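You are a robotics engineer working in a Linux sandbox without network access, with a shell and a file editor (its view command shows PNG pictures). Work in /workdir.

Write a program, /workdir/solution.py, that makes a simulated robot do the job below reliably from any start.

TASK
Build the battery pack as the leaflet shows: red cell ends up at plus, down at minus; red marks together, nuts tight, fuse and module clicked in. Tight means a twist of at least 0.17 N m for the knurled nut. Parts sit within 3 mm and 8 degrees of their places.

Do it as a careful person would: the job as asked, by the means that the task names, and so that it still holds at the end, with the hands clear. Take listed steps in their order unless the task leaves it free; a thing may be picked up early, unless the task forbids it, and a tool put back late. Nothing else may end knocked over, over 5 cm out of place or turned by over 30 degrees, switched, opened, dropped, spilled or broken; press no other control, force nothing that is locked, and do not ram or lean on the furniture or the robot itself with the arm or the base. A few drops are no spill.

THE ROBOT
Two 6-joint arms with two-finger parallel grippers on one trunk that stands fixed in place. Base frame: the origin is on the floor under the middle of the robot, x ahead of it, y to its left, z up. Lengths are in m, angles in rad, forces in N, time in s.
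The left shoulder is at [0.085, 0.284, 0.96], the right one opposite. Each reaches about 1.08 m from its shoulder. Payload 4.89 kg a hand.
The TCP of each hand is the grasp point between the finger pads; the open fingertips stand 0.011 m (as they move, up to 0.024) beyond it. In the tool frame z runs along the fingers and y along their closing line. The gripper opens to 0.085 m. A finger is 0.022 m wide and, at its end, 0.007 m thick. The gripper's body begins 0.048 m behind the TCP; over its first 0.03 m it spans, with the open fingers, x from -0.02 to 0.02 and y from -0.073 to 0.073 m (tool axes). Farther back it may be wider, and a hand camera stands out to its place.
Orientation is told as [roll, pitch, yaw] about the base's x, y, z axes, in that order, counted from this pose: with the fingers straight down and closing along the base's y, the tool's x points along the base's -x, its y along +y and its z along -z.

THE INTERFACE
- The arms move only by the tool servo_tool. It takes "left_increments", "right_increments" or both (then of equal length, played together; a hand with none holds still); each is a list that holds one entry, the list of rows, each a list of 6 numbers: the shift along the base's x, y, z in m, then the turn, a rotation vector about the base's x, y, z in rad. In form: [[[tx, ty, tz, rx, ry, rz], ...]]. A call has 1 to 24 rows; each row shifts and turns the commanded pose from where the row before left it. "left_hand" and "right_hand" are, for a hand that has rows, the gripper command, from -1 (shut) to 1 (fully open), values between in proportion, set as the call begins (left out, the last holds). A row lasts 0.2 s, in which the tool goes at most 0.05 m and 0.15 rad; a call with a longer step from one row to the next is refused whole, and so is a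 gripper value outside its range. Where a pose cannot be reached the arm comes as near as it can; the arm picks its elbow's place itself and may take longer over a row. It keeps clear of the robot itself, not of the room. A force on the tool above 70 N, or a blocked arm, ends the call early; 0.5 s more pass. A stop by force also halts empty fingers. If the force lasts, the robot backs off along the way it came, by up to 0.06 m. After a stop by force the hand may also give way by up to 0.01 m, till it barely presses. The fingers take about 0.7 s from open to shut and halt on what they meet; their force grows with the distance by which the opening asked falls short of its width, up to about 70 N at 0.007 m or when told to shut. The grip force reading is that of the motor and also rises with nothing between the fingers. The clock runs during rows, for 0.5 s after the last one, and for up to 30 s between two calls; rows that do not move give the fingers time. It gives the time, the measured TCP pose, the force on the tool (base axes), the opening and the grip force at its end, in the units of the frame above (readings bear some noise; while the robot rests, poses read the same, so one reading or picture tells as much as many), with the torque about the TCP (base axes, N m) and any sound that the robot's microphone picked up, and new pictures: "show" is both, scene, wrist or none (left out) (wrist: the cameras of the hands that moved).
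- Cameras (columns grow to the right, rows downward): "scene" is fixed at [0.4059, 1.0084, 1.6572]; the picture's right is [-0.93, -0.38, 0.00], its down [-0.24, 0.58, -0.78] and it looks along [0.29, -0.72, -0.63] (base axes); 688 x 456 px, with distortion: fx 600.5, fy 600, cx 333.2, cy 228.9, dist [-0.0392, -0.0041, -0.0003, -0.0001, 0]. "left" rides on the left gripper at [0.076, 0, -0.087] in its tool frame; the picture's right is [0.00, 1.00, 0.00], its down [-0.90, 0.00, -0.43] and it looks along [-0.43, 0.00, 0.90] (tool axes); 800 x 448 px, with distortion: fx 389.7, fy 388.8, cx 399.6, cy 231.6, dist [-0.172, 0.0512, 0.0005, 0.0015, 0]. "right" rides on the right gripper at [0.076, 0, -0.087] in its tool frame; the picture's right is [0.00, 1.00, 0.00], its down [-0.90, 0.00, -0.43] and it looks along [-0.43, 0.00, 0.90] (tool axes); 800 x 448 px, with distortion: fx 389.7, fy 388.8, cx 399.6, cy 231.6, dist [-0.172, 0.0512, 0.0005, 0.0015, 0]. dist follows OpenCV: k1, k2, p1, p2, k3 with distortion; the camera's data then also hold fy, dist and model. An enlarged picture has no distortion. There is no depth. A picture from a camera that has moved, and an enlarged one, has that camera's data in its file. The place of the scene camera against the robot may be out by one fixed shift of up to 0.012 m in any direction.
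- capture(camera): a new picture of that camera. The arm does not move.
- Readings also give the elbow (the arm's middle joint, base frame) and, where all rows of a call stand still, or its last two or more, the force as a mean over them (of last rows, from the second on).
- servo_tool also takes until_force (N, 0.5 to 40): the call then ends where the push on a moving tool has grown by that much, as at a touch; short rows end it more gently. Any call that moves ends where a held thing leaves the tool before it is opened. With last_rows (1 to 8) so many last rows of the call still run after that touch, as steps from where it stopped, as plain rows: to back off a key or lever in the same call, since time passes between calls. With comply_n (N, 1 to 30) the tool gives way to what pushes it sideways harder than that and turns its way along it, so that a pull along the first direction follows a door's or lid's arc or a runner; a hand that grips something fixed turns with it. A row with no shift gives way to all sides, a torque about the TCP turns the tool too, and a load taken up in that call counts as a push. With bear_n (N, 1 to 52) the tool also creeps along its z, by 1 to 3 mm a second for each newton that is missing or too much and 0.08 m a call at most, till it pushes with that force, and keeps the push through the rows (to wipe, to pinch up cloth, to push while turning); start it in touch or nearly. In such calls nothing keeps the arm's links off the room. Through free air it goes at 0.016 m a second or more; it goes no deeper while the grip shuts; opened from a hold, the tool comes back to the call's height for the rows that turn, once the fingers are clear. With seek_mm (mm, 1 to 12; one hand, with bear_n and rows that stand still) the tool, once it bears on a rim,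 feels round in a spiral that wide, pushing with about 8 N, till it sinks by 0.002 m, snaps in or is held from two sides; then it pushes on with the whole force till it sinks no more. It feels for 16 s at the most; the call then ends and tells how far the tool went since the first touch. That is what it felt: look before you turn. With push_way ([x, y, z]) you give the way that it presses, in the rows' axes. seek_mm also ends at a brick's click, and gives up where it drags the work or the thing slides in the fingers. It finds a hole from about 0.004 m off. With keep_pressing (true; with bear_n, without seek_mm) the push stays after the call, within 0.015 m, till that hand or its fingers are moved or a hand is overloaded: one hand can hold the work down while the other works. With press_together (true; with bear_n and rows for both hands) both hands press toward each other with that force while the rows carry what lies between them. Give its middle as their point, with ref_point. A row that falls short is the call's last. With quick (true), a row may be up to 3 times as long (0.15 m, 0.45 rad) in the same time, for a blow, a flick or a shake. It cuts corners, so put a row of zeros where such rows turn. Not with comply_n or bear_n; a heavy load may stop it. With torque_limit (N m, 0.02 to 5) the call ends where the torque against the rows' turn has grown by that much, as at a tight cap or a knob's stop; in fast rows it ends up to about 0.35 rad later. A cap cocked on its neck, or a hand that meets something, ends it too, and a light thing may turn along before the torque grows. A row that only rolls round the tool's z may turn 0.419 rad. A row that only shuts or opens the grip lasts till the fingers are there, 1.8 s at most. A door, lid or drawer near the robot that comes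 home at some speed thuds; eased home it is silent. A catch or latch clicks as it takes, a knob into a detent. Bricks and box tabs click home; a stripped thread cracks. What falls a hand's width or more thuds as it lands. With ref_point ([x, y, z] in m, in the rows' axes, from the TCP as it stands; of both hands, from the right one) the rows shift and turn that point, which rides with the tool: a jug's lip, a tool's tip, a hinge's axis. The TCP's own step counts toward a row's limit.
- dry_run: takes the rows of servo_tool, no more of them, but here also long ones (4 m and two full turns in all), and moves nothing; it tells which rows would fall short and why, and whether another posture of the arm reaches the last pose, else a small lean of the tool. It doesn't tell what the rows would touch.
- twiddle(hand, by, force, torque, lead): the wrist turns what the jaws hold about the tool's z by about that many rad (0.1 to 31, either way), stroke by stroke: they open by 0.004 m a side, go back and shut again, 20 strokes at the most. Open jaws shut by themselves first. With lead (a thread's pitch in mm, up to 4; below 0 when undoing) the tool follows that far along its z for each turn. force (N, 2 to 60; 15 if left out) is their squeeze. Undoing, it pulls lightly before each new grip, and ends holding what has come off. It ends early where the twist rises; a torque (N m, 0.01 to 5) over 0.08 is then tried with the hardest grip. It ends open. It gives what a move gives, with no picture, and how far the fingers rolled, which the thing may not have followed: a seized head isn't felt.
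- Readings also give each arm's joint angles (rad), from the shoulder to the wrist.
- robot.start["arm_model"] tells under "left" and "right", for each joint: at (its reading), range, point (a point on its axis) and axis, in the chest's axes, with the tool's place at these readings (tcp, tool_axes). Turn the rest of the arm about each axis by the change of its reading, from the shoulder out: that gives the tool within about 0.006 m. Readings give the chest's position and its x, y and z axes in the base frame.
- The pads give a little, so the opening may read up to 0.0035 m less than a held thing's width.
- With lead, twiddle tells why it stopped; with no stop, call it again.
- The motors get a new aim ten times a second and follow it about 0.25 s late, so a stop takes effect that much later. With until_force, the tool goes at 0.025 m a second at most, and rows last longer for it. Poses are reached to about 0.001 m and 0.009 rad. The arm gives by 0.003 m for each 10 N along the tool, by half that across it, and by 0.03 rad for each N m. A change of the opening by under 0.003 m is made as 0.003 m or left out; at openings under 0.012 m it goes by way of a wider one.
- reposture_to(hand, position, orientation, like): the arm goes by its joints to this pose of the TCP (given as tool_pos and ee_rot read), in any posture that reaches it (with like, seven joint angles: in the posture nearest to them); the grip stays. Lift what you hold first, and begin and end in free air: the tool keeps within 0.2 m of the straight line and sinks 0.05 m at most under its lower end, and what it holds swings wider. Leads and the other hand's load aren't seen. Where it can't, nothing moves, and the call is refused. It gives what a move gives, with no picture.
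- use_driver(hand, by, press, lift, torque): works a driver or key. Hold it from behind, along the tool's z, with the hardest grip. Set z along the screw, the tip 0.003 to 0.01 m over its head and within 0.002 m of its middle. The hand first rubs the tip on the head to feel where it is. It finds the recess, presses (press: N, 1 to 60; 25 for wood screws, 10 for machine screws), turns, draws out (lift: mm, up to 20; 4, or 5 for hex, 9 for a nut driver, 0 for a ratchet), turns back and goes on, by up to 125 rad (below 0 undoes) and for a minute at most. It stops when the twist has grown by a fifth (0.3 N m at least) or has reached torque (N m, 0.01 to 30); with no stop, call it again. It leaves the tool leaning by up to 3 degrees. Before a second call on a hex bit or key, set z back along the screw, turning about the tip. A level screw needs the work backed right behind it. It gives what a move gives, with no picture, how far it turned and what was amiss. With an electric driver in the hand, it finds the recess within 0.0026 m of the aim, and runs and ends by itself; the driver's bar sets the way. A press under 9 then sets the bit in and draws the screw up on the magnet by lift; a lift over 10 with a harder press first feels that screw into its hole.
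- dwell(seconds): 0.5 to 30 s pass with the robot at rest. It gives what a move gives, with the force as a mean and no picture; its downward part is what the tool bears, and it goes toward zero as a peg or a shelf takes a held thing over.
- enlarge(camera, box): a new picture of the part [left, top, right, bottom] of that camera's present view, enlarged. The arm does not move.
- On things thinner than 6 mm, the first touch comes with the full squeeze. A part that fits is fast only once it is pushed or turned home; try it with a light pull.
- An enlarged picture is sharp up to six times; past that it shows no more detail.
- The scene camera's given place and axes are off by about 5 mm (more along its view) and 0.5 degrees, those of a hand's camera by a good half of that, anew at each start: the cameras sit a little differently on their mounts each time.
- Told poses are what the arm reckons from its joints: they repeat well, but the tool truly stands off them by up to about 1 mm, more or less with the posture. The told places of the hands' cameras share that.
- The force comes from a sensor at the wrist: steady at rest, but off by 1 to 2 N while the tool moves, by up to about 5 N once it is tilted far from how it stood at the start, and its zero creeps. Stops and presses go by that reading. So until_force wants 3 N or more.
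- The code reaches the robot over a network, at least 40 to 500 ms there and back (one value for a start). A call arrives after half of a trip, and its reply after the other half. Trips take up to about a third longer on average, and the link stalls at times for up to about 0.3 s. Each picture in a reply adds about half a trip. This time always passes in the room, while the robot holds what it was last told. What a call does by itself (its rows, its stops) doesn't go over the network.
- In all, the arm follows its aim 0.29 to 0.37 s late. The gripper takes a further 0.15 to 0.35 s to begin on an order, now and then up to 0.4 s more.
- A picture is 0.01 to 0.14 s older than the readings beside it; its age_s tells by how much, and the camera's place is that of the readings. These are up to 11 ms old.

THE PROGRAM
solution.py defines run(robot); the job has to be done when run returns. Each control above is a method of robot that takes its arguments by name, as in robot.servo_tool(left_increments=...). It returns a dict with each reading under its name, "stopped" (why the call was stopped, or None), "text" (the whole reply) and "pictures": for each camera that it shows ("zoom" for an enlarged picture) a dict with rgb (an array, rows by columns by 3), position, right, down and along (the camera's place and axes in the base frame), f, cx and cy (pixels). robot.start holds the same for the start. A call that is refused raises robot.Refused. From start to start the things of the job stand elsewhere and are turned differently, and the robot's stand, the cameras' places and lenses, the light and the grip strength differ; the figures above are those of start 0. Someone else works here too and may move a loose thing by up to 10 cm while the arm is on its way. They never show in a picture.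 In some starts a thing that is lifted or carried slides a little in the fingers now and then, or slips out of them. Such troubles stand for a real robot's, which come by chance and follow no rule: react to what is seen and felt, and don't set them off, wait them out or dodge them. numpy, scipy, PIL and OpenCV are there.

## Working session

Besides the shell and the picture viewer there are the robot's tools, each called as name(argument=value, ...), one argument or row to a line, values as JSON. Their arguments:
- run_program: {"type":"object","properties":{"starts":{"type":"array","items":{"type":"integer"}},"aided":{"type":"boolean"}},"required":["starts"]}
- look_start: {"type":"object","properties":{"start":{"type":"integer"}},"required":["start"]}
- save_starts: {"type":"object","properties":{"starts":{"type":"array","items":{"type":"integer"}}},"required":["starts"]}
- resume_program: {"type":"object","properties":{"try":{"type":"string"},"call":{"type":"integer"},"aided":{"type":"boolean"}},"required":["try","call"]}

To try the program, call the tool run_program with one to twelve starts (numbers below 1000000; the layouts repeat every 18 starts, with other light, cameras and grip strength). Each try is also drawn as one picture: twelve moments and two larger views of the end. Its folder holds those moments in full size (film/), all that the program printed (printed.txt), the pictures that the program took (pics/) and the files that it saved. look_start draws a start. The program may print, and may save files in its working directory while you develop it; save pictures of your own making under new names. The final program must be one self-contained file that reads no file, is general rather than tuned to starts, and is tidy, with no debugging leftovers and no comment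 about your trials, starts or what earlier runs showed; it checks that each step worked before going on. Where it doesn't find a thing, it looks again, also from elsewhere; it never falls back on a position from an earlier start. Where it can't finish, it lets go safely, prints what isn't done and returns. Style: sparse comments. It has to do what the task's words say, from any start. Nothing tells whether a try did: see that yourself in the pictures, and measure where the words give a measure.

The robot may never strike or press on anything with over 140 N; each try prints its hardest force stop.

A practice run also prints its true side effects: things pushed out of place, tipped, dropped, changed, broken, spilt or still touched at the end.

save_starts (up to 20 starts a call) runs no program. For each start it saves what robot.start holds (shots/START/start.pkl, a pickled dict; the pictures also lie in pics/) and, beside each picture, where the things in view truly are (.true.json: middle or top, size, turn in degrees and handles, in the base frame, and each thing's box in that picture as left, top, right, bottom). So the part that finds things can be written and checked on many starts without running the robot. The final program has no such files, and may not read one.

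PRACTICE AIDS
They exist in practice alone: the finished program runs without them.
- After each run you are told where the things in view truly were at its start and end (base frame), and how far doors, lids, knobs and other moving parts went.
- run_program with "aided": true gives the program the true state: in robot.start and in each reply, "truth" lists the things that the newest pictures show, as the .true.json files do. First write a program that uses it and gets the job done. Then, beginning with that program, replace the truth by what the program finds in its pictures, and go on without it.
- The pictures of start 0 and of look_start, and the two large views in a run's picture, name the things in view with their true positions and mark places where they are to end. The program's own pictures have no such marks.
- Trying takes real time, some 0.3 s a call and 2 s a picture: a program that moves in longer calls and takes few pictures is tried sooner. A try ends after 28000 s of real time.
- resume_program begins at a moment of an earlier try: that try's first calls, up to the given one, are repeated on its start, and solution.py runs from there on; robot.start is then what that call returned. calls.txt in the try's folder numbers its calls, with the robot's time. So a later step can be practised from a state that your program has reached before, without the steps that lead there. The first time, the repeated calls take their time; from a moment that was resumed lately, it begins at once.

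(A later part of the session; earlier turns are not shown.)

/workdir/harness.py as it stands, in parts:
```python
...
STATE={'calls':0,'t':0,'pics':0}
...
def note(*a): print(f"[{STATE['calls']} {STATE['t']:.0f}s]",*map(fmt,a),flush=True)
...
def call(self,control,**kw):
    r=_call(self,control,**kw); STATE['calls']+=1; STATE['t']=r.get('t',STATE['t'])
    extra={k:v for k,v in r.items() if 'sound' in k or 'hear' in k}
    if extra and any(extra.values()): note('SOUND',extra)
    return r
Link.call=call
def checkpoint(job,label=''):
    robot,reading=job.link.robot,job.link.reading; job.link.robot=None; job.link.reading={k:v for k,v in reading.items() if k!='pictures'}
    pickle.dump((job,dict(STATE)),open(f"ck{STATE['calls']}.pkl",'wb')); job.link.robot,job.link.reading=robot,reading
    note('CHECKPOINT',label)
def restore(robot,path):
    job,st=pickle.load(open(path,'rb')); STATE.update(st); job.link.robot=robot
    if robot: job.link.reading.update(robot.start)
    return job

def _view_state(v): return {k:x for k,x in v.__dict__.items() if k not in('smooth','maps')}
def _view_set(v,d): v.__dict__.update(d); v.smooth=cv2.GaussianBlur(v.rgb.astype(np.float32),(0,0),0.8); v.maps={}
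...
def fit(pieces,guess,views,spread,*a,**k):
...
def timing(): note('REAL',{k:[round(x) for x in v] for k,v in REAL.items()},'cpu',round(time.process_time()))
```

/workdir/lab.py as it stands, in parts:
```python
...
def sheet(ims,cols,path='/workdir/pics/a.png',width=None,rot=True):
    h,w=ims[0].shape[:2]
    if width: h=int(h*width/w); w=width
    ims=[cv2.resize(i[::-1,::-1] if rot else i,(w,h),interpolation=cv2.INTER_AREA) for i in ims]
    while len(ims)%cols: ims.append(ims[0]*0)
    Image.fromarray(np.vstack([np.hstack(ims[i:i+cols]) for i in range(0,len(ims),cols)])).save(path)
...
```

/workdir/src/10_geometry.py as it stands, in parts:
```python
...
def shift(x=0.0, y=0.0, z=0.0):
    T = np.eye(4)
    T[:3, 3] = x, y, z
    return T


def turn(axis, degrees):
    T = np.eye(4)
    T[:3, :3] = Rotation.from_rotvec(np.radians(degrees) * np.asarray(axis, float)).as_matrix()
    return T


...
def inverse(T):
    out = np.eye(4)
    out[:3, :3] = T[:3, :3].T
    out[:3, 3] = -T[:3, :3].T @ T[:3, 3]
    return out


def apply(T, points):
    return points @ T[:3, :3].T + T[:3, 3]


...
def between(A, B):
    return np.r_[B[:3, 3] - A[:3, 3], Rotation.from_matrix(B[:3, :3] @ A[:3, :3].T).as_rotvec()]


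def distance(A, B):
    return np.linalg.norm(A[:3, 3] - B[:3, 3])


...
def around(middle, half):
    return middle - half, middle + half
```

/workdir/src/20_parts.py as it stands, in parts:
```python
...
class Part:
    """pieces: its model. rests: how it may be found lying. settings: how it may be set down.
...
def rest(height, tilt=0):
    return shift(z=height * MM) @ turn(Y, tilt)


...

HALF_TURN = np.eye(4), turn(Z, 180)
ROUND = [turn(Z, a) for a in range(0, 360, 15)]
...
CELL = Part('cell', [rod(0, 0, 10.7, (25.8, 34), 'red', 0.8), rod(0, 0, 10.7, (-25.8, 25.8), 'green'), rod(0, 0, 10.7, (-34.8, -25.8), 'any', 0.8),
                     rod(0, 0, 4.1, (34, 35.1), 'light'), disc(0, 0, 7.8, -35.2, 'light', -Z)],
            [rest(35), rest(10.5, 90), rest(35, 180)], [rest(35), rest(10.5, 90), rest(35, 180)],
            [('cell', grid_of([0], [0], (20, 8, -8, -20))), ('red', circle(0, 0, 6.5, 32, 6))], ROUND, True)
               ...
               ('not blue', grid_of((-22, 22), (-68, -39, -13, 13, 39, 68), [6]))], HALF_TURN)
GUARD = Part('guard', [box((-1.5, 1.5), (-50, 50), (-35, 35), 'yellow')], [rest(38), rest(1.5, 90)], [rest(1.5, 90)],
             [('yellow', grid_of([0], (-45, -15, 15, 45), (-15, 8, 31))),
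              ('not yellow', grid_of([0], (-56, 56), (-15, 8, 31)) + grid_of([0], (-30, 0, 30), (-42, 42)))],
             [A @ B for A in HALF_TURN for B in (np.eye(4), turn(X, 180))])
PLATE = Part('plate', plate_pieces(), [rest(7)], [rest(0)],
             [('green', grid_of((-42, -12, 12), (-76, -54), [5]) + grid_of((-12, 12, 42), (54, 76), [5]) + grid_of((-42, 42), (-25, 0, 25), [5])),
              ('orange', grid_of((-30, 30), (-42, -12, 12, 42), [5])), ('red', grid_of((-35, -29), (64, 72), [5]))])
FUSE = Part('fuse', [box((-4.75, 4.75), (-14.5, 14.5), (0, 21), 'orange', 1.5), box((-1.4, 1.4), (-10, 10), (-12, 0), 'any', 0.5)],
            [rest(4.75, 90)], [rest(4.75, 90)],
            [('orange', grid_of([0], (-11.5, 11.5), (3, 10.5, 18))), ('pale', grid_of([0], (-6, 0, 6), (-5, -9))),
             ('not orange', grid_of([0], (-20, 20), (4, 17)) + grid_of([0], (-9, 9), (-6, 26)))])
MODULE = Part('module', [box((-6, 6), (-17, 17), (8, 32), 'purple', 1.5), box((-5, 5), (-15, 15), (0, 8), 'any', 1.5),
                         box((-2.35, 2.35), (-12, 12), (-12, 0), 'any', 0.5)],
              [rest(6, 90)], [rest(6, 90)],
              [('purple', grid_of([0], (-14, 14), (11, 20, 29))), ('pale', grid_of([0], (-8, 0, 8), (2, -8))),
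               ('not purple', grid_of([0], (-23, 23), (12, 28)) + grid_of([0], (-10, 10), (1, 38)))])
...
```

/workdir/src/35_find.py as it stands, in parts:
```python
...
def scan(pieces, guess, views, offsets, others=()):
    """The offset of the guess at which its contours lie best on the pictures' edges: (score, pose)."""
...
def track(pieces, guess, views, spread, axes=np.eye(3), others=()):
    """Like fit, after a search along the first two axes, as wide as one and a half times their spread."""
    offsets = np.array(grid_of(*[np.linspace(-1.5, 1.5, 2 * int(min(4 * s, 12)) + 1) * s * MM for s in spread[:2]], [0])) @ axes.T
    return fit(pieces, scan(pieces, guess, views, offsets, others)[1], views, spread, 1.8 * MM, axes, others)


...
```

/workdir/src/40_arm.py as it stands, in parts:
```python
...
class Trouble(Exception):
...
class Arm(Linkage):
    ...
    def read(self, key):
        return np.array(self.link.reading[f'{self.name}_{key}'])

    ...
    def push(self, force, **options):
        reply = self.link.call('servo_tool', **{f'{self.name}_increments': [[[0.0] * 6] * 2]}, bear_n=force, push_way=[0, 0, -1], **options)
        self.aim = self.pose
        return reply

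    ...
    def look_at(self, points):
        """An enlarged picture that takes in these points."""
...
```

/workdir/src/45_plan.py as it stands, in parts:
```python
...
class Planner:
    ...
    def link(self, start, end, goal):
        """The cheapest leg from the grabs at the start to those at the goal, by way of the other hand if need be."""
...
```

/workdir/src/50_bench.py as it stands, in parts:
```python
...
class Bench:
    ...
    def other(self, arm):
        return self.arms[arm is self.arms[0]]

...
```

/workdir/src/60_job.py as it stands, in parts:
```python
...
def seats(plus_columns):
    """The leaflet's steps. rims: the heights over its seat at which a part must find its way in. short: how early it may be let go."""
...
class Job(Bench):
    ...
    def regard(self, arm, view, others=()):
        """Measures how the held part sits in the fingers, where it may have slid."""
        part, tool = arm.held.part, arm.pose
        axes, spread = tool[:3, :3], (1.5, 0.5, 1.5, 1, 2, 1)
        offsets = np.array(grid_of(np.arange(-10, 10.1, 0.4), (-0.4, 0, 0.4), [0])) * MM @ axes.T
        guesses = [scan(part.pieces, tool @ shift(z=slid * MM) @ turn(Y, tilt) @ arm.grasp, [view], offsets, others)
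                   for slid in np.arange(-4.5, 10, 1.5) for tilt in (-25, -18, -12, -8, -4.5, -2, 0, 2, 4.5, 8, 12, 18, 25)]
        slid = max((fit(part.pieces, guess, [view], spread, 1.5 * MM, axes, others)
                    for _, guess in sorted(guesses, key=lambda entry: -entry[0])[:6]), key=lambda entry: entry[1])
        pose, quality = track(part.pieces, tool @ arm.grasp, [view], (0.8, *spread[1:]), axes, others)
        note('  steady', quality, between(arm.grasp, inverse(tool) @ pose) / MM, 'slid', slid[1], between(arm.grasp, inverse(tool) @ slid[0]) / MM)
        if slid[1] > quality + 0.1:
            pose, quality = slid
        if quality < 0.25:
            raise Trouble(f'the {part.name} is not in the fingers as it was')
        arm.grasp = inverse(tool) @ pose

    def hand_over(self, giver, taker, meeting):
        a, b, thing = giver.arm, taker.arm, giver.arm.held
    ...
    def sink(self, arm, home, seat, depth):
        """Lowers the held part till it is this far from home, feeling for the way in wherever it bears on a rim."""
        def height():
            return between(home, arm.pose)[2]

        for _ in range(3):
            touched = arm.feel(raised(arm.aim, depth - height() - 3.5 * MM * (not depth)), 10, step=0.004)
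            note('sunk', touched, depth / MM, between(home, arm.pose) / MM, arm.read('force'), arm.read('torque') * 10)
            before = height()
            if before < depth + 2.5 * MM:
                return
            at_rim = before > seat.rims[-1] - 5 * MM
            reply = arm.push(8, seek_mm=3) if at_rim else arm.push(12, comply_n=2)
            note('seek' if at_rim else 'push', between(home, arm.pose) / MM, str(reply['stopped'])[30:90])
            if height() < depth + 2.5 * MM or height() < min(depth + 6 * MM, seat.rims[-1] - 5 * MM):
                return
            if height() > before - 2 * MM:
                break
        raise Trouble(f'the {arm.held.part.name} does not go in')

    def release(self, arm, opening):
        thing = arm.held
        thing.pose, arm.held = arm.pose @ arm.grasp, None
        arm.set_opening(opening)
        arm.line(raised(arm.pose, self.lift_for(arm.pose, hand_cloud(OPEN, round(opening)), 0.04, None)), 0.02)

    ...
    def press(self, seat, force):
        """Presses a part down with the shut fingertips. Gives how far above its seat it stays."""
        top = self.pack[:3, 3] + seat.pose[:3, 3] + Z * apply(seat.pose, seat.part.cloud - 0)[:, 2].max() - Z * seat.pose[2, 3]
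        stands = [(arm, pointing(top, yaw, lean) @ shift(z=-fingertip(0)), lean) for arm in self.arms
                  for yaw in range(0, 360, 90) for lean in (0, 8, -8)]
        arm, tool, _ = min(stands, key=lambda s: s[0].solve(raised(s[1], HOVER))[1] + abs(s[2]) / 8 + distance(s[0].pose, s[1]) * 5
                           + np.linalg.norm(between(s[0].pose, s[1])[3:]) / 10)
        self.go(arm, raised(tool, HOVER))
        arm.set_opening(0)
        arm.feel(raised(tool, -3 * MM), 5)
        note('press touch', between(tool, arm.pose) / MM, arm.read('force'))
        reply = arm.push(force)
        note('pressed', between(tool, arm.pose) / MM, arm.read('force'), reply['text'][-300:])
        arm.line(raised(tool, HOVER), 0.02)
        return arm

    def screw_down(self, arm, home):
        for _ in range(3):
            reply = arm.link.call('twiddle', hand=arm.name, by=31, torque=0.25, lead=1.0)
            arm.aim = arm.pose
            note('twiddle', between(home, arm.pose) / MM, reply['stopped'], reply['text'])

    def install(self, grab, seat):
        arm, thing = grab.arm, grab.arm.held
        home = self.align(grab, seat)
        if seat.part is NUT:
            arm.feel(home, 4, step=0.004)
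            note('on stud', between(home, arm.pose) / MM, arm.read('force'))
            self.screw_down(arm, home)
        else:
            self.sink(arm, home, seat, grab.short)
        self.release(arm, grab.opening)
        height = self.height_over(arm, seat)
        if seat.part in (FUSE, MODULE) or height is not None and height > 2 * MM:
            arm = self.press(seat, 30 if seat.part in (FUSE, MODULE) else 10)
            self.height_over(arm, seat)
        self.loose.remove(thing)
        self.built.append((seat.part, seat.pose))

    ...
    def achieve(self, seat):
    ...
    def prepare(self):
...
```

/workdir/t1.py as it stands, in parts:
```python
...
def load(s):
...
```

View /workdir/pics/a.png

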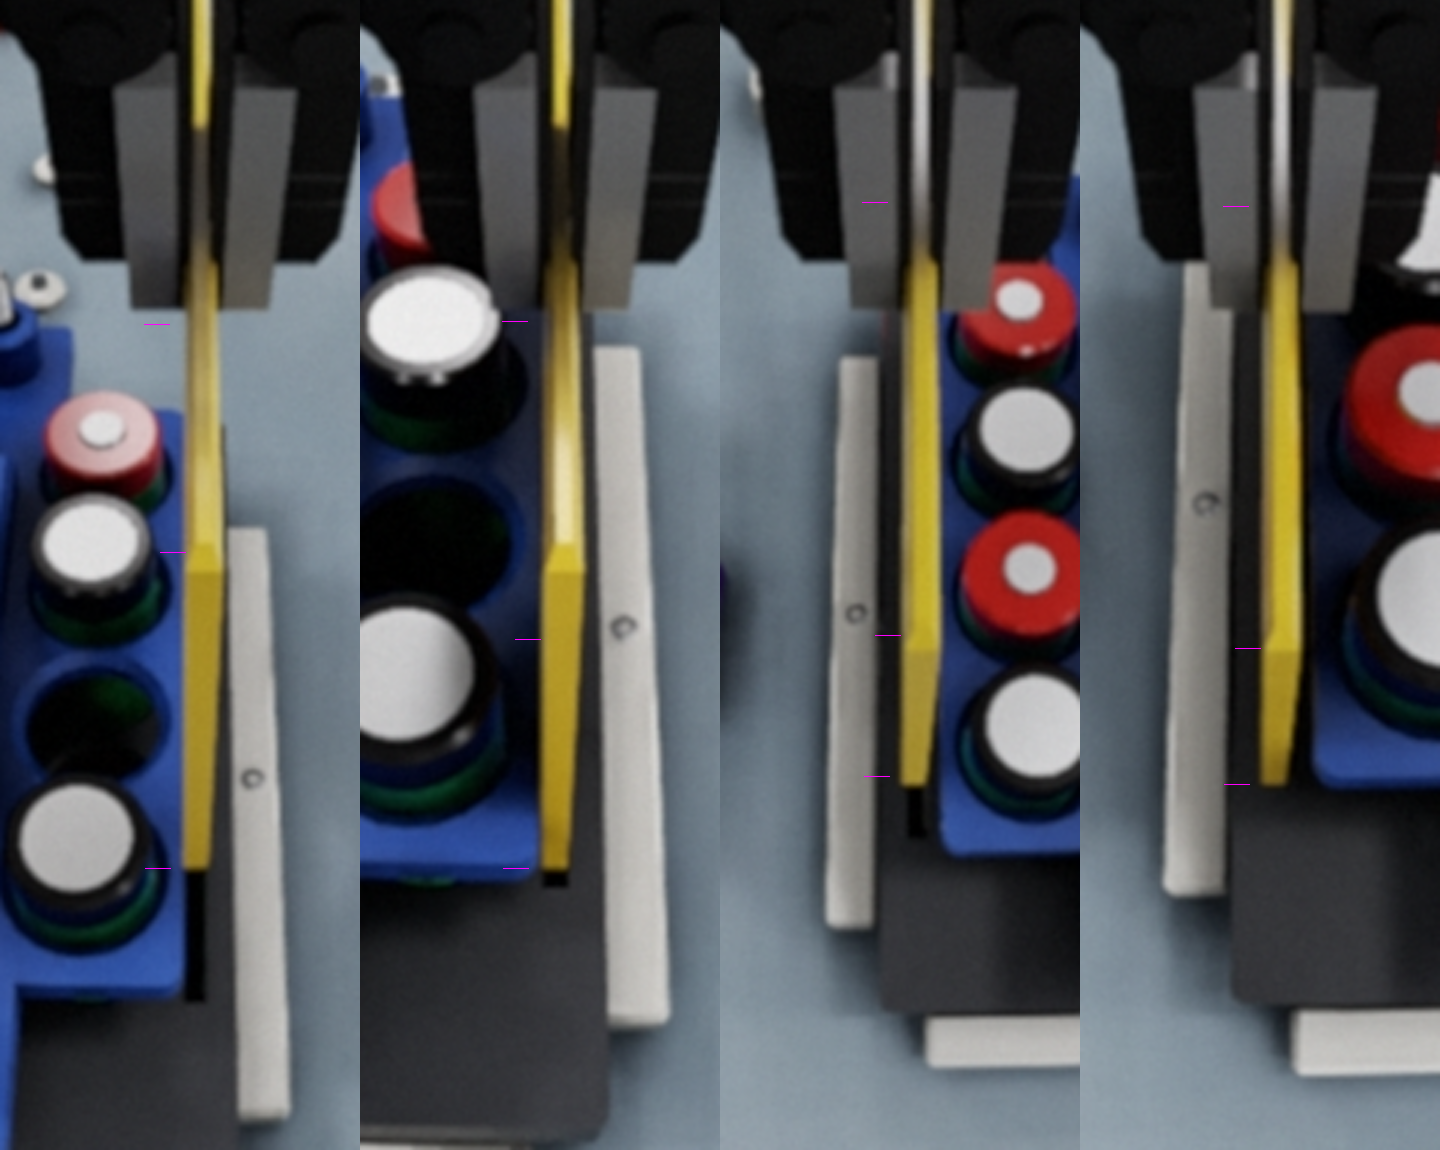

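```bash
cd /workdir && python3 - <<'E'
p='src/20_parts.py'; s=open(p).read()
s=s.replace("""GUARD = Part('guard', [box((-1.5, 1.5), (-50, 50), (-35, 35), 'yellow')], [rest(38), rest(1.5, 90)], [rest(1.5, 90)],""",
"""GUARD = Part('guard', guard_pieces(), [rest(38), rest(1.5, 90)], [rest(1.5, 90)],""")
s=s.replace("""HALF_TURN = np.eye(4)""","""def guard_pieces():
    \"\"\"The sheet, and its corners as lines of their own: edge-on, nothing else tells how it is held.\"\"\"
    corners = [box((-1, 1), around(y, 0.02), around(z, 0.02), 'any') for y in (50, -50) for z in (34.2, -34.2)]
    return [box((-1.5, 1.5), (-50, 50), (-35, 35), 'yellow'), *corners]


HALF_TURN = np.eye(4)""")
open(p,'w').write(s)
p='src/60_job.py'; s=open(p).read()
a=s.index("        guesses = [scan(part.pieces, tool @ shift(z=slid"); b=s.index("        if quality < 0.25:",a)
s=s[:a]+'''        pose, quality = track(part.pieces, tool @ arm.grasp, [view], (0.8, *spread[1:]), axes, others)
        guesses = [scan(part.pieces, tool @ shift(z=slid * MM) @ turn(Y, tilt) @ arm.grasp, [view], offsets, others)
                   for slid in np.arange(-3, 10, 1.5) for tilt in (-25, -18, -12, -8, -4.5, -2, 0, 2, 4.5, 8, 12, 18, 25)]
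        fits = [fit(part.pieces, guess, [view], spread, 1.5 * MM, axes, others) for _, guess in sorted(guesses, key=lambda entry: -entry[0])[:8]]
        slid = max(fits, key=lambda entry: entry[1] - 8 * distance(entry[0], pose))
        note('  steady', quality, between(arm.grasp, inverse(tool) @ pose) / MM, 'slid', slid[1], between(arm.grasp, inverse(tool) @ slid[0]) / MM)
        if slid[1] > quality + 0.1:
            pose, quality = slid
'''+s[b:]
a=s.index("            before = height()"); b=s.index("    def release(")
s=s[:a]+'''            before = height()
            if before > depth + 2.5 * MM:
                reply = arm.push(10, comply_n=2)
                note('push', between(home, arm.pose) / MM, arm.read('force'), str(reply['stopped'])[30:90])
            if height() > max(before - 2 * MM, depth + 2.5 * MM, seat.rims[-1] - 5 * MM):
                reply = arm.push(8, seek_mm=3)
                note('seek', between(home, arm.pose) / MM, str(reply['stopped'])[30:90])
            if height() < max(depth + 2.5 * MM, min(depth + 6 * MM, seat.rims[-1] - 5 * MM)):
                return
            if height() > before - 2 * MM:
                break
        raise Trouble(f'the {arm.held.part.name} does not go in')

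'''+s[b:]
s=s.replace("if seat.part in (FUSE, MODULE) or height is not None and height > 2 * MM:","if seat.part in (GUARD, FUSE, MODULE) or height is not None and height > 2 * MM:")
s=s.replace("""top = self.pack[:3, 3] + seat.pose[:3, 3] + Z * apply(seat.pose, seat.part.cloud - 0)[:, 2].max() - Z * seat.pose[2, 3]""",
"""top = apply(self.pack, np.r_[seat.pose[:2, 3], apply(seat.pose, seat.part.cloud)[:, 2].max()])""")
s=s.replace("""note('pressed', between(tool, arm.pose) / MM, arm.read('force'), reply['text'][-300:])""","""note('pressed', between(tool, arm.pose) / MM, arm.read('force'), reply['stopped'])""")
s=s.replace("note('twiddle', between(home, arm.pose) / MM, reply['stopped'], reply['text'])","note('twiddle', between(home, arm.pose) / MM, reply['stopped'], odd_text(reply))")
open(p,'w').write(s)
s=open('harness.py').read()
s=s.replace("    if robot: job.link.reading.update(robot.start)\n","    if robot:\n        job.link.reading.update(robot.start)\n        for arm in job.arms: arm.aim=arm.pose\n")
s+='''
def odd_text(reply): return ' | '.join(l for l in reply['text'].splitlines() if l and not l.startswith(('left_','right_','chest','t:','stopped')))[:500]
_regard=Job.regard
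def regard(self,arm,view,others=()):
    try: _regard(self,arm,view,others)
    finally:
        if STATE.get('zoom') and arm.held.part not in (CELL,PLATE):
            pose=arm.pose@arm.grasp; v=arm.look_at(apply(pose,arm.held.part.cloud)); os.makedirs('fits',exist_ok=True)
            pickle.dump((arm.held.part.name,arm.held.part.pieces,pose,[v],(1.5,.5,1.5,1,2,1),(1.5*MM,arm.pose[:3,:3]),{},(pose,0)),open(f"fits/{STATE['calls']:04d}_z_{arm.held.part.name}.pkl",'wb'))
Job.regard=regard
'''
s=s.replace("    if extra and any(extra.values()): note('SOUND',extra)\n","    if extra and any(extra.values()): note('SOUND',extra)\n    elif any(w in r.get('text','') for w in ('click','thud','crack','sound')): note('TEXT',odd_text(r))\n")
open('harness.py','w').write(s)
E
cat > solution.py <<'E'
import sys; sys.path.insert(0,'/workdir')
from harness import *
def run(robot):
    STATE['record']=True
    job=Job(robot)
    try:
        job.prepare(); checkpoint(job); STATE['zoom']=True
        for seat in seats(job.plus_columns)[8:]:
            job.achieve(seat); checkpoint(job)
    except Trouble as e: note('TROUBLE',e)
    except Exception: traceback.print_exc(file=sys.stdout)
    finally: timing()
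E
python3 -c "import harness"
```

```text
(no output)
```

run_program(
  starts=[4,9],
)

```text
start 4: the program ran to its end; ended at 220 s after 129 calls; force stops 0; side effects: pack grid is still touched; picture: runs/015_start4/film.png
truly, at the start (base frame, m): battery cell middle [0.679, 0.288, 0.785], turned -31.0 degrees; battery cell middle [0.607, 0.26, 0.785], turned -117.0 degrees; battery cell middle [0.65, 0.23, 0.785], turned -65.0 degrees; battery cell middle [0.688, 0.075, 0.785], turned 123.0 degrees; battery cell middle [0.743, 0.345, 0.785], turned 109.0 degrees; battery cell middle [0.71, 0.285, 0.785], turned -65.0 degrees; battery cell middle [0.71, 0.23, 0.785], turned -115.0 degrees; battery cell middle [0.71, 0.175, 0.785], turned -90.0 degrees; nylon sleeve middle [0.676, 0.341, 0.763], turned 47.0 degrees; side guard middle [0.861, -0.145, 0.788], turned -90.0 degrees; nylon sleeve middle [0.619, 0.045, 0.763], turned 128.0 degrees; side guard middle [0.861, -0.275, 0.788], turned -90.0 degrees; cell spacer middle [0.785, -0.21, 0.768], turned -90.0 degrees; contact plate middle [0.668, -0.21, 0.768], turned -90.0 degrees; knurled nut middle [0.612, 0.393, 0.756], turned 150.0 degrees; knurled nut middle [0.664, 0.15, 0.756], turned 83.0 degrees
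truly, at the end (base frame, m): battery cell middle [0.679, 0.288, 0.785], turned -31.0 degrees; battery cell middle [0.607, 0.26, 0.785], turned -117.0 degrees; battery cell middle [0.65, 0.23, 0.785], turned -65.0 degrees; battery cell middle [0.688, 0.075, 0.785], turned 123.0 degrees; battery cell middle [0.743, 0.345, 0.785], turned 109.0 degrees; battery cell middle [0.71, 0.285, 0.785], turned -65.0 degrees; battery cell middle [0.71, 0.23, 0.785], turned -115.0 degrees; battery cell middle [0.71, 0.175, 0.785], turned -90.0 degrees; nylon sleeve middle [0.781, -0.047, 0.791], turned 106.0 degrees; side guard middle [0.861, -0.145, 0.788], turned -90.0 degrees; nylon sleeve middle [0.781, 0.088, 0.791], turned 128.0 degrees; side guard middle [0.861, -0.275, 0.788], turned -90.0 degrees; cell spacer middle [0.785, -0.21, 0.768], turned -90.0 degrees; contact plate middle [0.668, -0.21, 0.768], turned -90.0 degrees; knurled nut middle [0.612, 0.393, 0.756], turned 150.0 degrees; knurled nut middle [0.664, 0.15, 0.756], turned 83.0 degrees
 aligned [-0.3 -0.5  0.6  6.   2.1  2.2]
[69 119s] sunk True 0.00 [ 0.5  0.5 55.8 -6.  -2.1 -2.2] [-0.5  1.  -0.1] [-1.3 -0.7 -0.2]
[70 120s] push [ 0.3  0.2 48.1 -6.  -2.1 -2.2] [0.1 0.3 0.7] 
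[71 124s] sunk False 0.00 [ 0.4 -0.   0.1 -6.2 -3.1 -0.2] [-2.8  0.3  8.6] [1.5 0.3 0.2]
[74 127s] pack 0.94 [ 0.3  0.3  0.   0.1 -0.  -1.8]
[74 127s] seated 0.79 [-0.  -0.1  1.3  0.4  1.7 -0. ]
[74 127s] CHECKPOINT 
[74 127s] plan sleeve at y -68 0.6762,0.3417,0.7627/0/0 1.60 ((left 15 29 0.00) (left 15 21 0.00)) False
[76 130s] confirm sleeve 0.65 [-0.4  0.1 -0.   0.5  0.5  0.1]
[79 138s] closed 14.70 43.0 [-0.7  0.8  1.4]
[82 143s]   steady 0.62 [-0.   0.3 -0.1  0.1  0.8  0. ] slid 0.73 [ 1.  -0.  -1.7  0.3  0.1  0.1]
[83 143s] pack 0.93 [-0.   0.   0.   0.   0.  -0.4]
[87 148s]   steady 0.71 [ 0.2  0.4 -0.4 -0.1  0.4 -0. ] slid 0.77 [  2.2   0.4  -3.1   0.3 -35.7   0.1]
[88 148s] pack 0.91 [-0.3  0.   0.1  0.   0.  -0.9]
[90 151s] aligned [-0.1  0.2  0.4 -0.3 -6.2 -4.1]
[91 155s] sunk False 0.00 [ 0.4 -0.6  2.2 -0.7  6.2  4.1] [-3.1  2.   9.7] [-1.1  0.   0.4]
[94 159s] pack 0.93 [-0.1  0.   0.1  0.   0.  -0.3]
[94 159s] seated 0.71 [ 0.   0.   0.4  1.1 -0.9 -0. ]
[94 159s] CHECKPOINT 
[94 159s] plan spacer 0.7864,-0.2093,0.7571/1/-180 1.36 ((right 0 24 0.00) (right 0 16 0.00)) False
[97 167s] confirm spacer 0.74 [-1.1  0.2  0.2 -1.8  0.2  0.6]
[100 173s] closed 12.10 38.8 [ 0.  -0.3  0.3]
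spacer: the fingers missed the spacer
[124 204s] spot 2.26 nut 0.78 0.6644,0.1506,0.7549/1/0
[124 204s] spot 2.23 nut 0.78 0.6117,0.3936,0.7549/2/0
[124 204s] survey ((plate 0.6681,-0.2097,0.7573/0/0) (spacer 0.7863,-0.2095,0.7568/1/0) (guard 0.8620,-0.2739,0.7859/1/180) (guard 0.8614,-0.1442,0.7874/1/0) (cell 0.7432,0.3459,0.7843/0/0) (cell 0.6790,0.2883,0.7841/0/0) (cell 0.6884,0.0754,0.7838/0/0) (cell 0.6500,0.2309,0.7842/0/0) (cell 0.7106,0.1757,0.7841/0/0) (cell 0.7098,0.2310,0.7840/0/0) (cell 0.6075,0.2606,0.7838/0/0) (cell 0.7099,0.2854,0.7839/0/0) (fuse 0.6051,-0.0129,0.7538/90/14) (module 0.6170,-0.0847,0.7558/90/-30) (nut 0.6644,0.1506,0.7549/0/0) (nut 0.6117,0.3936,0.7549/0/0))
[124 204s] plan spacer 0.7863,-0.2095,0.7568/1/0 1.36 ((right 0 24 0.00) (right 0 16 0.00)) False
[126 214s] confirm spacer 0.73 [-1.1  1.2  0.2  4.9  1.7  2. ]
[129 220s] closed 12.10 38.8 [ 0.  -0.3  0.8]
spacer: the fingers missed the spacer
[129 220s] TROUBLE the spacer could not be put in
[129 220s] REAL {'servo_tool': [82, 162, 220], 'capture': [43, 33, 0], 'enlarge': [4, 4, 0]} cpu 24

start 9: the program ran to its end; ended at 371 s after 182 calls; force stops 0; side effects: pack sleeve0 is still touched; picture: runs/015_start9/film.png
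truly, at the start (base frame, m): battery cell middle [0.65, 0.29, 0.785], turned -115.0 degrees; battery cell middle [0.65, 0.235, 0.785], turned -90.0 degrees; battery cell middle [0.65, 0.18, 0.785], turned -65.0 degrees; battery cell middle [0.618, 0.028, 0.785], turned 158.0 degrees; battery cell middle [0.71, 0.29, 0.785], turned -90.0 degrees; battery cell middle [0.71, 0.235, 0.785], turned -65.0 degrees; battery cell middle [0.71, 0.18, 0.785], turned -115.0 degrees; battery cell middle [0.702, 0.085, 0.785], turned -45.0 degrees; nylon sleeve middle [0.807, 0.277, 0.763], turned 59.0 degrees; side guard middle [0.861, -0.195, 0.788], turned -90.0 degrees; nylon sleeve middle [0.697, 0.337, 0.763], turned -147.0 degrees; side guard middle [0.861, -0.325, 0.788], turned -90.0 degrees; cell spacer middle [0.785, -0.26, 0.768], turned -90.0 degrees; contact plate middle [0.668, -0.26, 0.768], turned -90.0 degrees; knurled nut middle [0.607, 0.237, 0.756], turned 159.0 degrees; knurled nut middle [0.779, 0.346, 0.756], turned -70.0 degrees
truly, at the end (base frame, m): battery cell middle [0.65, 0.29, 0.785], turned -115.0 degrees; battery cell middle [0.65, 0.235, 0.785], turned -90.0 degrees; battery cell middle [0.65, 0.18, 0.785], turned -65.0 degrees; battery cell middle [0.618, 0.028, 0.785], turned 158.0 degrees; battery cell middle [0.71, 0.29, 0.785], turned -90.0 degrees; battery cell middle [0.71, 0.235, 0.785], turned -65.0 degrees; battery cell middle [0.71, 0.18, 0.785], turned -115.0 degrees; battery cell middle [0.702, 0.085, 0.785], turned -45.0 degrees; nylon sleeve middle [0.782, -0.099, 0.857], turned 28.0 degrees; side guard middle [0.862, -0.196, 0.788], turned -90.0 degrees; nylon sleeve middle [0.781, 0.037, 0.792], turned -120.0 degrees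; side guard middle [0.861, -0.325, 0.788], turned -90.0 degrees; cell spacer middle [0.807, -0.12, 0.797], turned -61.0 degrees; contact plate middle [0.668, -0.26, 0.768], turned -90.0 degrees; knurled nut middle [0.607, 0.237, 0.756], turned 159.0 degrees; knurled nut middle [0.779, 0.346, 0.756], turned -70.0 degrees
 [ 1.6  0.4 -1.5 -0.3 -0.7 -0. ]
[116 233s] pack 0.42 [ 0.6 -1.9  0.1 -0.  -0.   1.3]
[117 236s] aligned [-0.2 -0.1  0.3  2.9 -3.5  2.4]
[118 238s] sunk True 0.00 [ 0.4  0.3 59.2 -2.9  3.5 -2.4] [ 0.1 -0.2  1.1] [0.2 0.  0.1]
[119 240s] push [ 0.3  0.2 59.2 -1.2  2.  -2.4] [-2.5  1.  13.1] 
[120 249s] seek [ -1.6   3.3   0.9 -74.6 -68.5  -1.1] it sank and bears again, or is held from two sides; the comm
[123 253s] pack 0.43 [ 0.9 -2.2  0.1  0.  -0.   0.4]
[123 253s] seated 0.25 [ 0.   0.  -1.2  0.6  0.2  0. ]
[123 253s] CHECKPOINT 
[123 253s] plan sleeve at y -68 0.8063,0.2763,0.7637/0/0 0.32 ((left 15 29 0.00) (left 15 21 0.00)) False
[125 257s] confirm sleeve 0.68 [-0.5  0.7 -0.  -0.5 -0.4  0.1]
[128 266s] closed 14.90 48.9 [-0.3  0.6  1.2]
[131 270s]   steady 0.87 [-0.4 -0.4  0.1 -0.1 -1.8  0. ] slid 0.90 [  0.7  -0.4  -1.4  -0.1 -32.1   0. ]
[132 270s] pack 0.44 [ 1.9 -0.4  0.1  0.  -0.  -0.2]
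sleeve at y -68: the sleeve met something on its way down
[161 319s] spot 2.21 sleeve 0.61 0.8310,0.2494,0.7632/1/0
[161 319s] spot 2.15 nut 0.79 0.6065,0.2368,0.7556/1/0
[161 319s] spot 1.99 nut 0.47 0.8025,-0.1567,0.7648/21/-64
[165 334s] close nut 0.48 0.8012,-0.1555,0.7647/23/-58
[165 334s] spot 1.99 nut 0.39 0.8428,-0.1748,0.7609/41/150
[169 342s] close nut 0.34 0.8402,-0.1707,0.7645/23/-151
[169 342s] spot 1.96 nut 0.76 0.7785,0.3452,0.7554/2/-0
[169 342s] survey ((plate 0.6675,-0.2604,0.7565/0/0) (guard 0.8610,-0.3250,0.7860/1/180) (guard 0.8608,-0.1971,0.7872/1/0) (cell 0.7014,0.0848,0.7842/0/0) (cell 0.6174,0.0278,0.7840/0/0) (cell 0.7096,0.2896,0.7845/0/0) (cell 0.6493,0.1801,0.7848/0/0) (cell 0.6496,0.2898,0.7846/0/0) (cell 0.6494,0.2345,0.7847/0/0) (cell 0.7088,0.1797,0.7849/0/0) (cell 0.7097,0.2344,0.7848/0/0) (fuse 0.6867,-0.1288,0.7540/90/-152) (module 0.8235,0.1652,0.7557/90/56) (sleeve 0.8310,0.2494,0.7632/0/0) (nut 0.6065,0.2368,0.7556/0/0) (nut 0.7785,0.3452,0.7554/0/0))
[169 342s] plan sleeve at y -68 0.8310,0.2494,0.7632/0/0 0.33 ((left 15 29 0.00) (left 15 21 0.00)) False
[171 348s] confirm sleeve 0.66 [-0.5  0.5 -0.  -0.1  0.6 -0.1]
[174 356s] closed 14.90 48.7 [0.2 0.4 1.3]
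[178 364s]   steady 0.89 [-0.  -0.4 -0.1  0.3 -0.6 -0. ] slid 0.90 [ 1.1 -0.4 -1.6  0.  -2.6 -0. ]
[179 364s] pack 0.46 [ 1.9 -0.6  0.1  0.  -0.  -0.2]
sleeve at y -68: the sleeve met something on its way down
[182 371s] TROUBLE the sleeve at y -68 could not be put in
[182 371s] REAL {'servo_tool': [112, 263, 371], 'capture': [52, 44, 0], 'enlarge': [18, 16, 0]} cpu 42
```

```bash
cd /workdir; head -42 runs/015_start9/printed.txt | cut -c1-230
```

```text
[16 31s] calibrated left [ 1.3  0.8 -0.1  4.3 -4.7 -3.8] [-0.5 -0.8 -0.3  0.   0.  -1.1] 0.74
[30 64s] calibrated right [ 0.4  1.2  3.7 -2.7 -2.  -2.1] [ 0.8 -0.3  0.1 -0.   0.   3.3] 0.76
[52 100s] spot 2.52 sleeve 0.55 0.7846,-0.1927,0.7642/1/0
[56 114s] close sleeve 0.67 0.7844,-0.1923,0.7645/1/-0
[56 114s] spot 2.49 sleeve 0.56 0.7843,-0.3286,0.7645/0/-0
[60 123s] close sleeve 0.67 0.7844,-0.3286,0.7643/1/0
[60 123s] spot 2.35 sleeve 0.68 0.6967,0.3363,0.7624/1/0
[64 133s] close nut 0.38 0.6958,0.3367,0.7645/23/121
[64 133s] spot 2.26 sleeve 0.61 0.8070,0.2763,0.7629/1/-0
[68 141s] close nut 0.34 0.8058,0.2757,0.7646/90/60
[68 141s] spot 2.14 nut 0.76 0.6067,0.2369,0.7554/1/0
[68 141s] spot 2.04 nut 0.47 0.7620,-0.2493,0.7558/2/-0
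[72 150s] close nut 0.52 0.7614,-0.2716,0.7563/22/-61
[72 150s] survey ((plate 0.6674,-0.2607,0.7571/0/0) (guard 0.8604,-0.1955,0.7865/1/-180) (guard 0.8609,-0.3251,0.7865/1/-0) (cell 0.7017,0.0844,0.7840/0/0) (cell 0.6177,0.0275,0.7837/0/0) (cell 0.6493,0.1800,0.7846/0/0) (cell 0.70
[72 150s] CHECKPOINT 
[72 150s] plan sleeve at y 68 0.7844,-0.3286,0.7643/0/0 0.26 ((right 0 29 0.00) (right 0 21 0.00)) False
[74 155s] confirm sleeve 0.76 [ 0.   0.3  0.  -0.1 -0.1  0.2]
[77 164s] closed 15.10 58.2 [ 0.5 -0.8  3.4]
sleeve at y 68: the right arm was stopped: stopped in row 7 (right hand): the held thing left the tool; the commanded pose is now the measured one
[102 203s] spot 2.35 sleeve 0.70 0.6966,0.3364,0.7626/1/-0
[102 203s] spot 2.27 sleeve 0.65 0.8063,0.2763,0.7637/0/-0
[102 203s] spot 2.16 nut 0.78 0.6067,0.2370,0.7555/2/-0
[102 203s] spot 2.01 nut 0.75 0.7783,0.3453,0.7555/2/-0
[102 203s] survey ((plate 0.6675,-0.2603,0.7565/0/0) (guard 0.8604,-0.3250,0.7864/1/-0) (guard 0.8616,-0.1965,0.7857/1/179) (cell 0.7014,0.0846,0.7840/0/0) (cell 0.6175,0.0276,0.7842/0/0) (cell 0.7096,0.2897,0.7846/0/0) (cell 0.64
[102 203s] plan sleeve at y 68 0.6966,0.3364,0.7626/0/0 0.20 ((left 0 29 0.00) (left 0 21 0.00)) False
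[104 214s] confirm sleeve 0.71 [ 0.   0.3  0.  -0.1  1.7  0.5]
[107 222s] closed 14.40 48.0 [-0.2  0.   0.4]
[110 227s]   steady 0.76 [ 0.  -0.7 -0.  -0.3  1.6  0. ] slid 0.80 [ 1.1 -0.5 -1.6 -0.3 -0.3  0. ]
[111 227s] pack 0.43 [ 0.6 -1.8  0.  -0.  -0.   0.7]
[115 233s]   steady 0.78 [ 0.7  0.3 -0.2 -0.3  1.8 -0. ] slid 0.80 [ 1.6  0.4 -1.5 -0.3 -0.7 -0. ]
[116 233s] pack 0.42 [ 0.6 -1.9  0.1 -0.  -0.   1.3]
[117 236s] aligned [-0.2 -0.1  0.3  2.9 -3.5  2.4]
[118 238s] sunk True 0.00 [ 0.4  0.3 59.2 -2.9  3.5 -2.4] [ 0.1 -0.2  1.1] [0.2 0.  0.1]
[119 240s] push [ 0.3  0.2 59.2 -1.2  2.  -2.4] [-2.5  1.  13.1] 
[120 249s] seek [ -1.6   3.3   0.9 -74.6 -68.5  -1.1] it sank and bears again, or is held from two sides; the comm
[123 253s] pack 0.43 [ 0.9 -2.2  0.1  0.  -0.   0.4]
[123 253s] seated 0.25 [ 0.   0.  -1.2  0.6  0.2  0. ]
[123 253s] CHECKPOINT 
[123 253s] plan sleeve at y -68 0.8063,0.2763,0.7637/0/0 0.32 ((left 15 29 0.00) (left 15 21 0.00)) False
[125 257s] confirm sleeve 0.68 [-0.5  0.7 -0.  -0.5 -0.4  0.1]
[128 266s] closed 14.90 48.9 [-0.3  0.6  1.2]
[131 270s]   steady 0.87 [-0.4 -0.4  0.1 -0.1 -1.8  0. ] slid 0.90 [  0.7  -0.4  -1.4  -0.1 -32.1   0. ]
```

View /workdir/runs/015_start9/film.png

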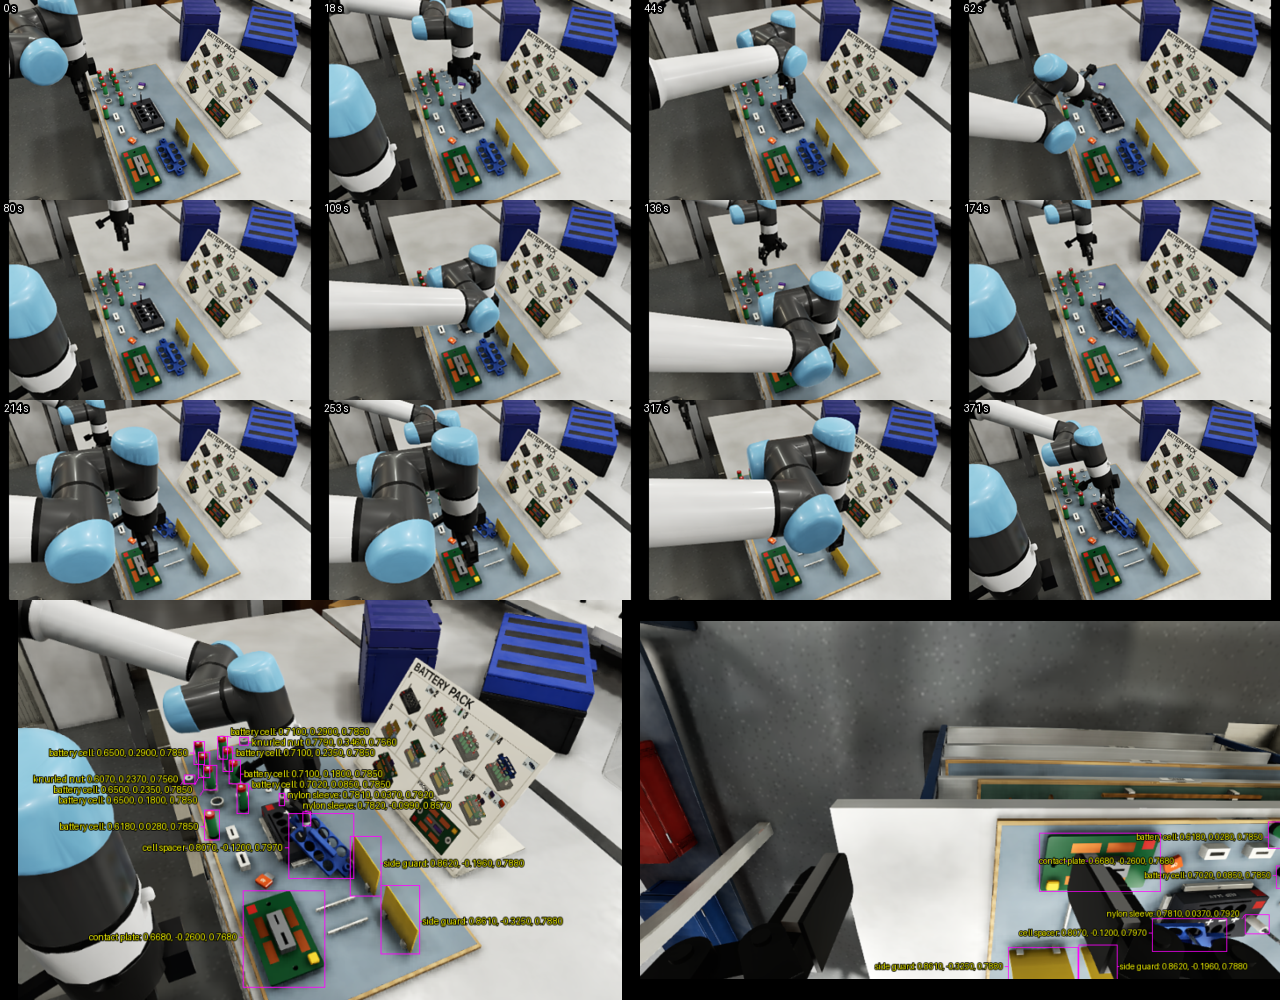

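```bash
cd /workdir
cat > t13.py <<'E'
from lab import *
d=pickle.load(open('runs/005_start1/out.pkl','rb')); print({k:len(v) for k,v in d.items()})
sheet([p['rgb'] for h,p,_ in d['spacer']][:4],2)
E
python3 t13.py
```

```text
{'holder': 10, 'plate': 3, 'spacer': 3, 'guard': 2, 'module': 4, 'fuse': 5, 'nut': 3}
```

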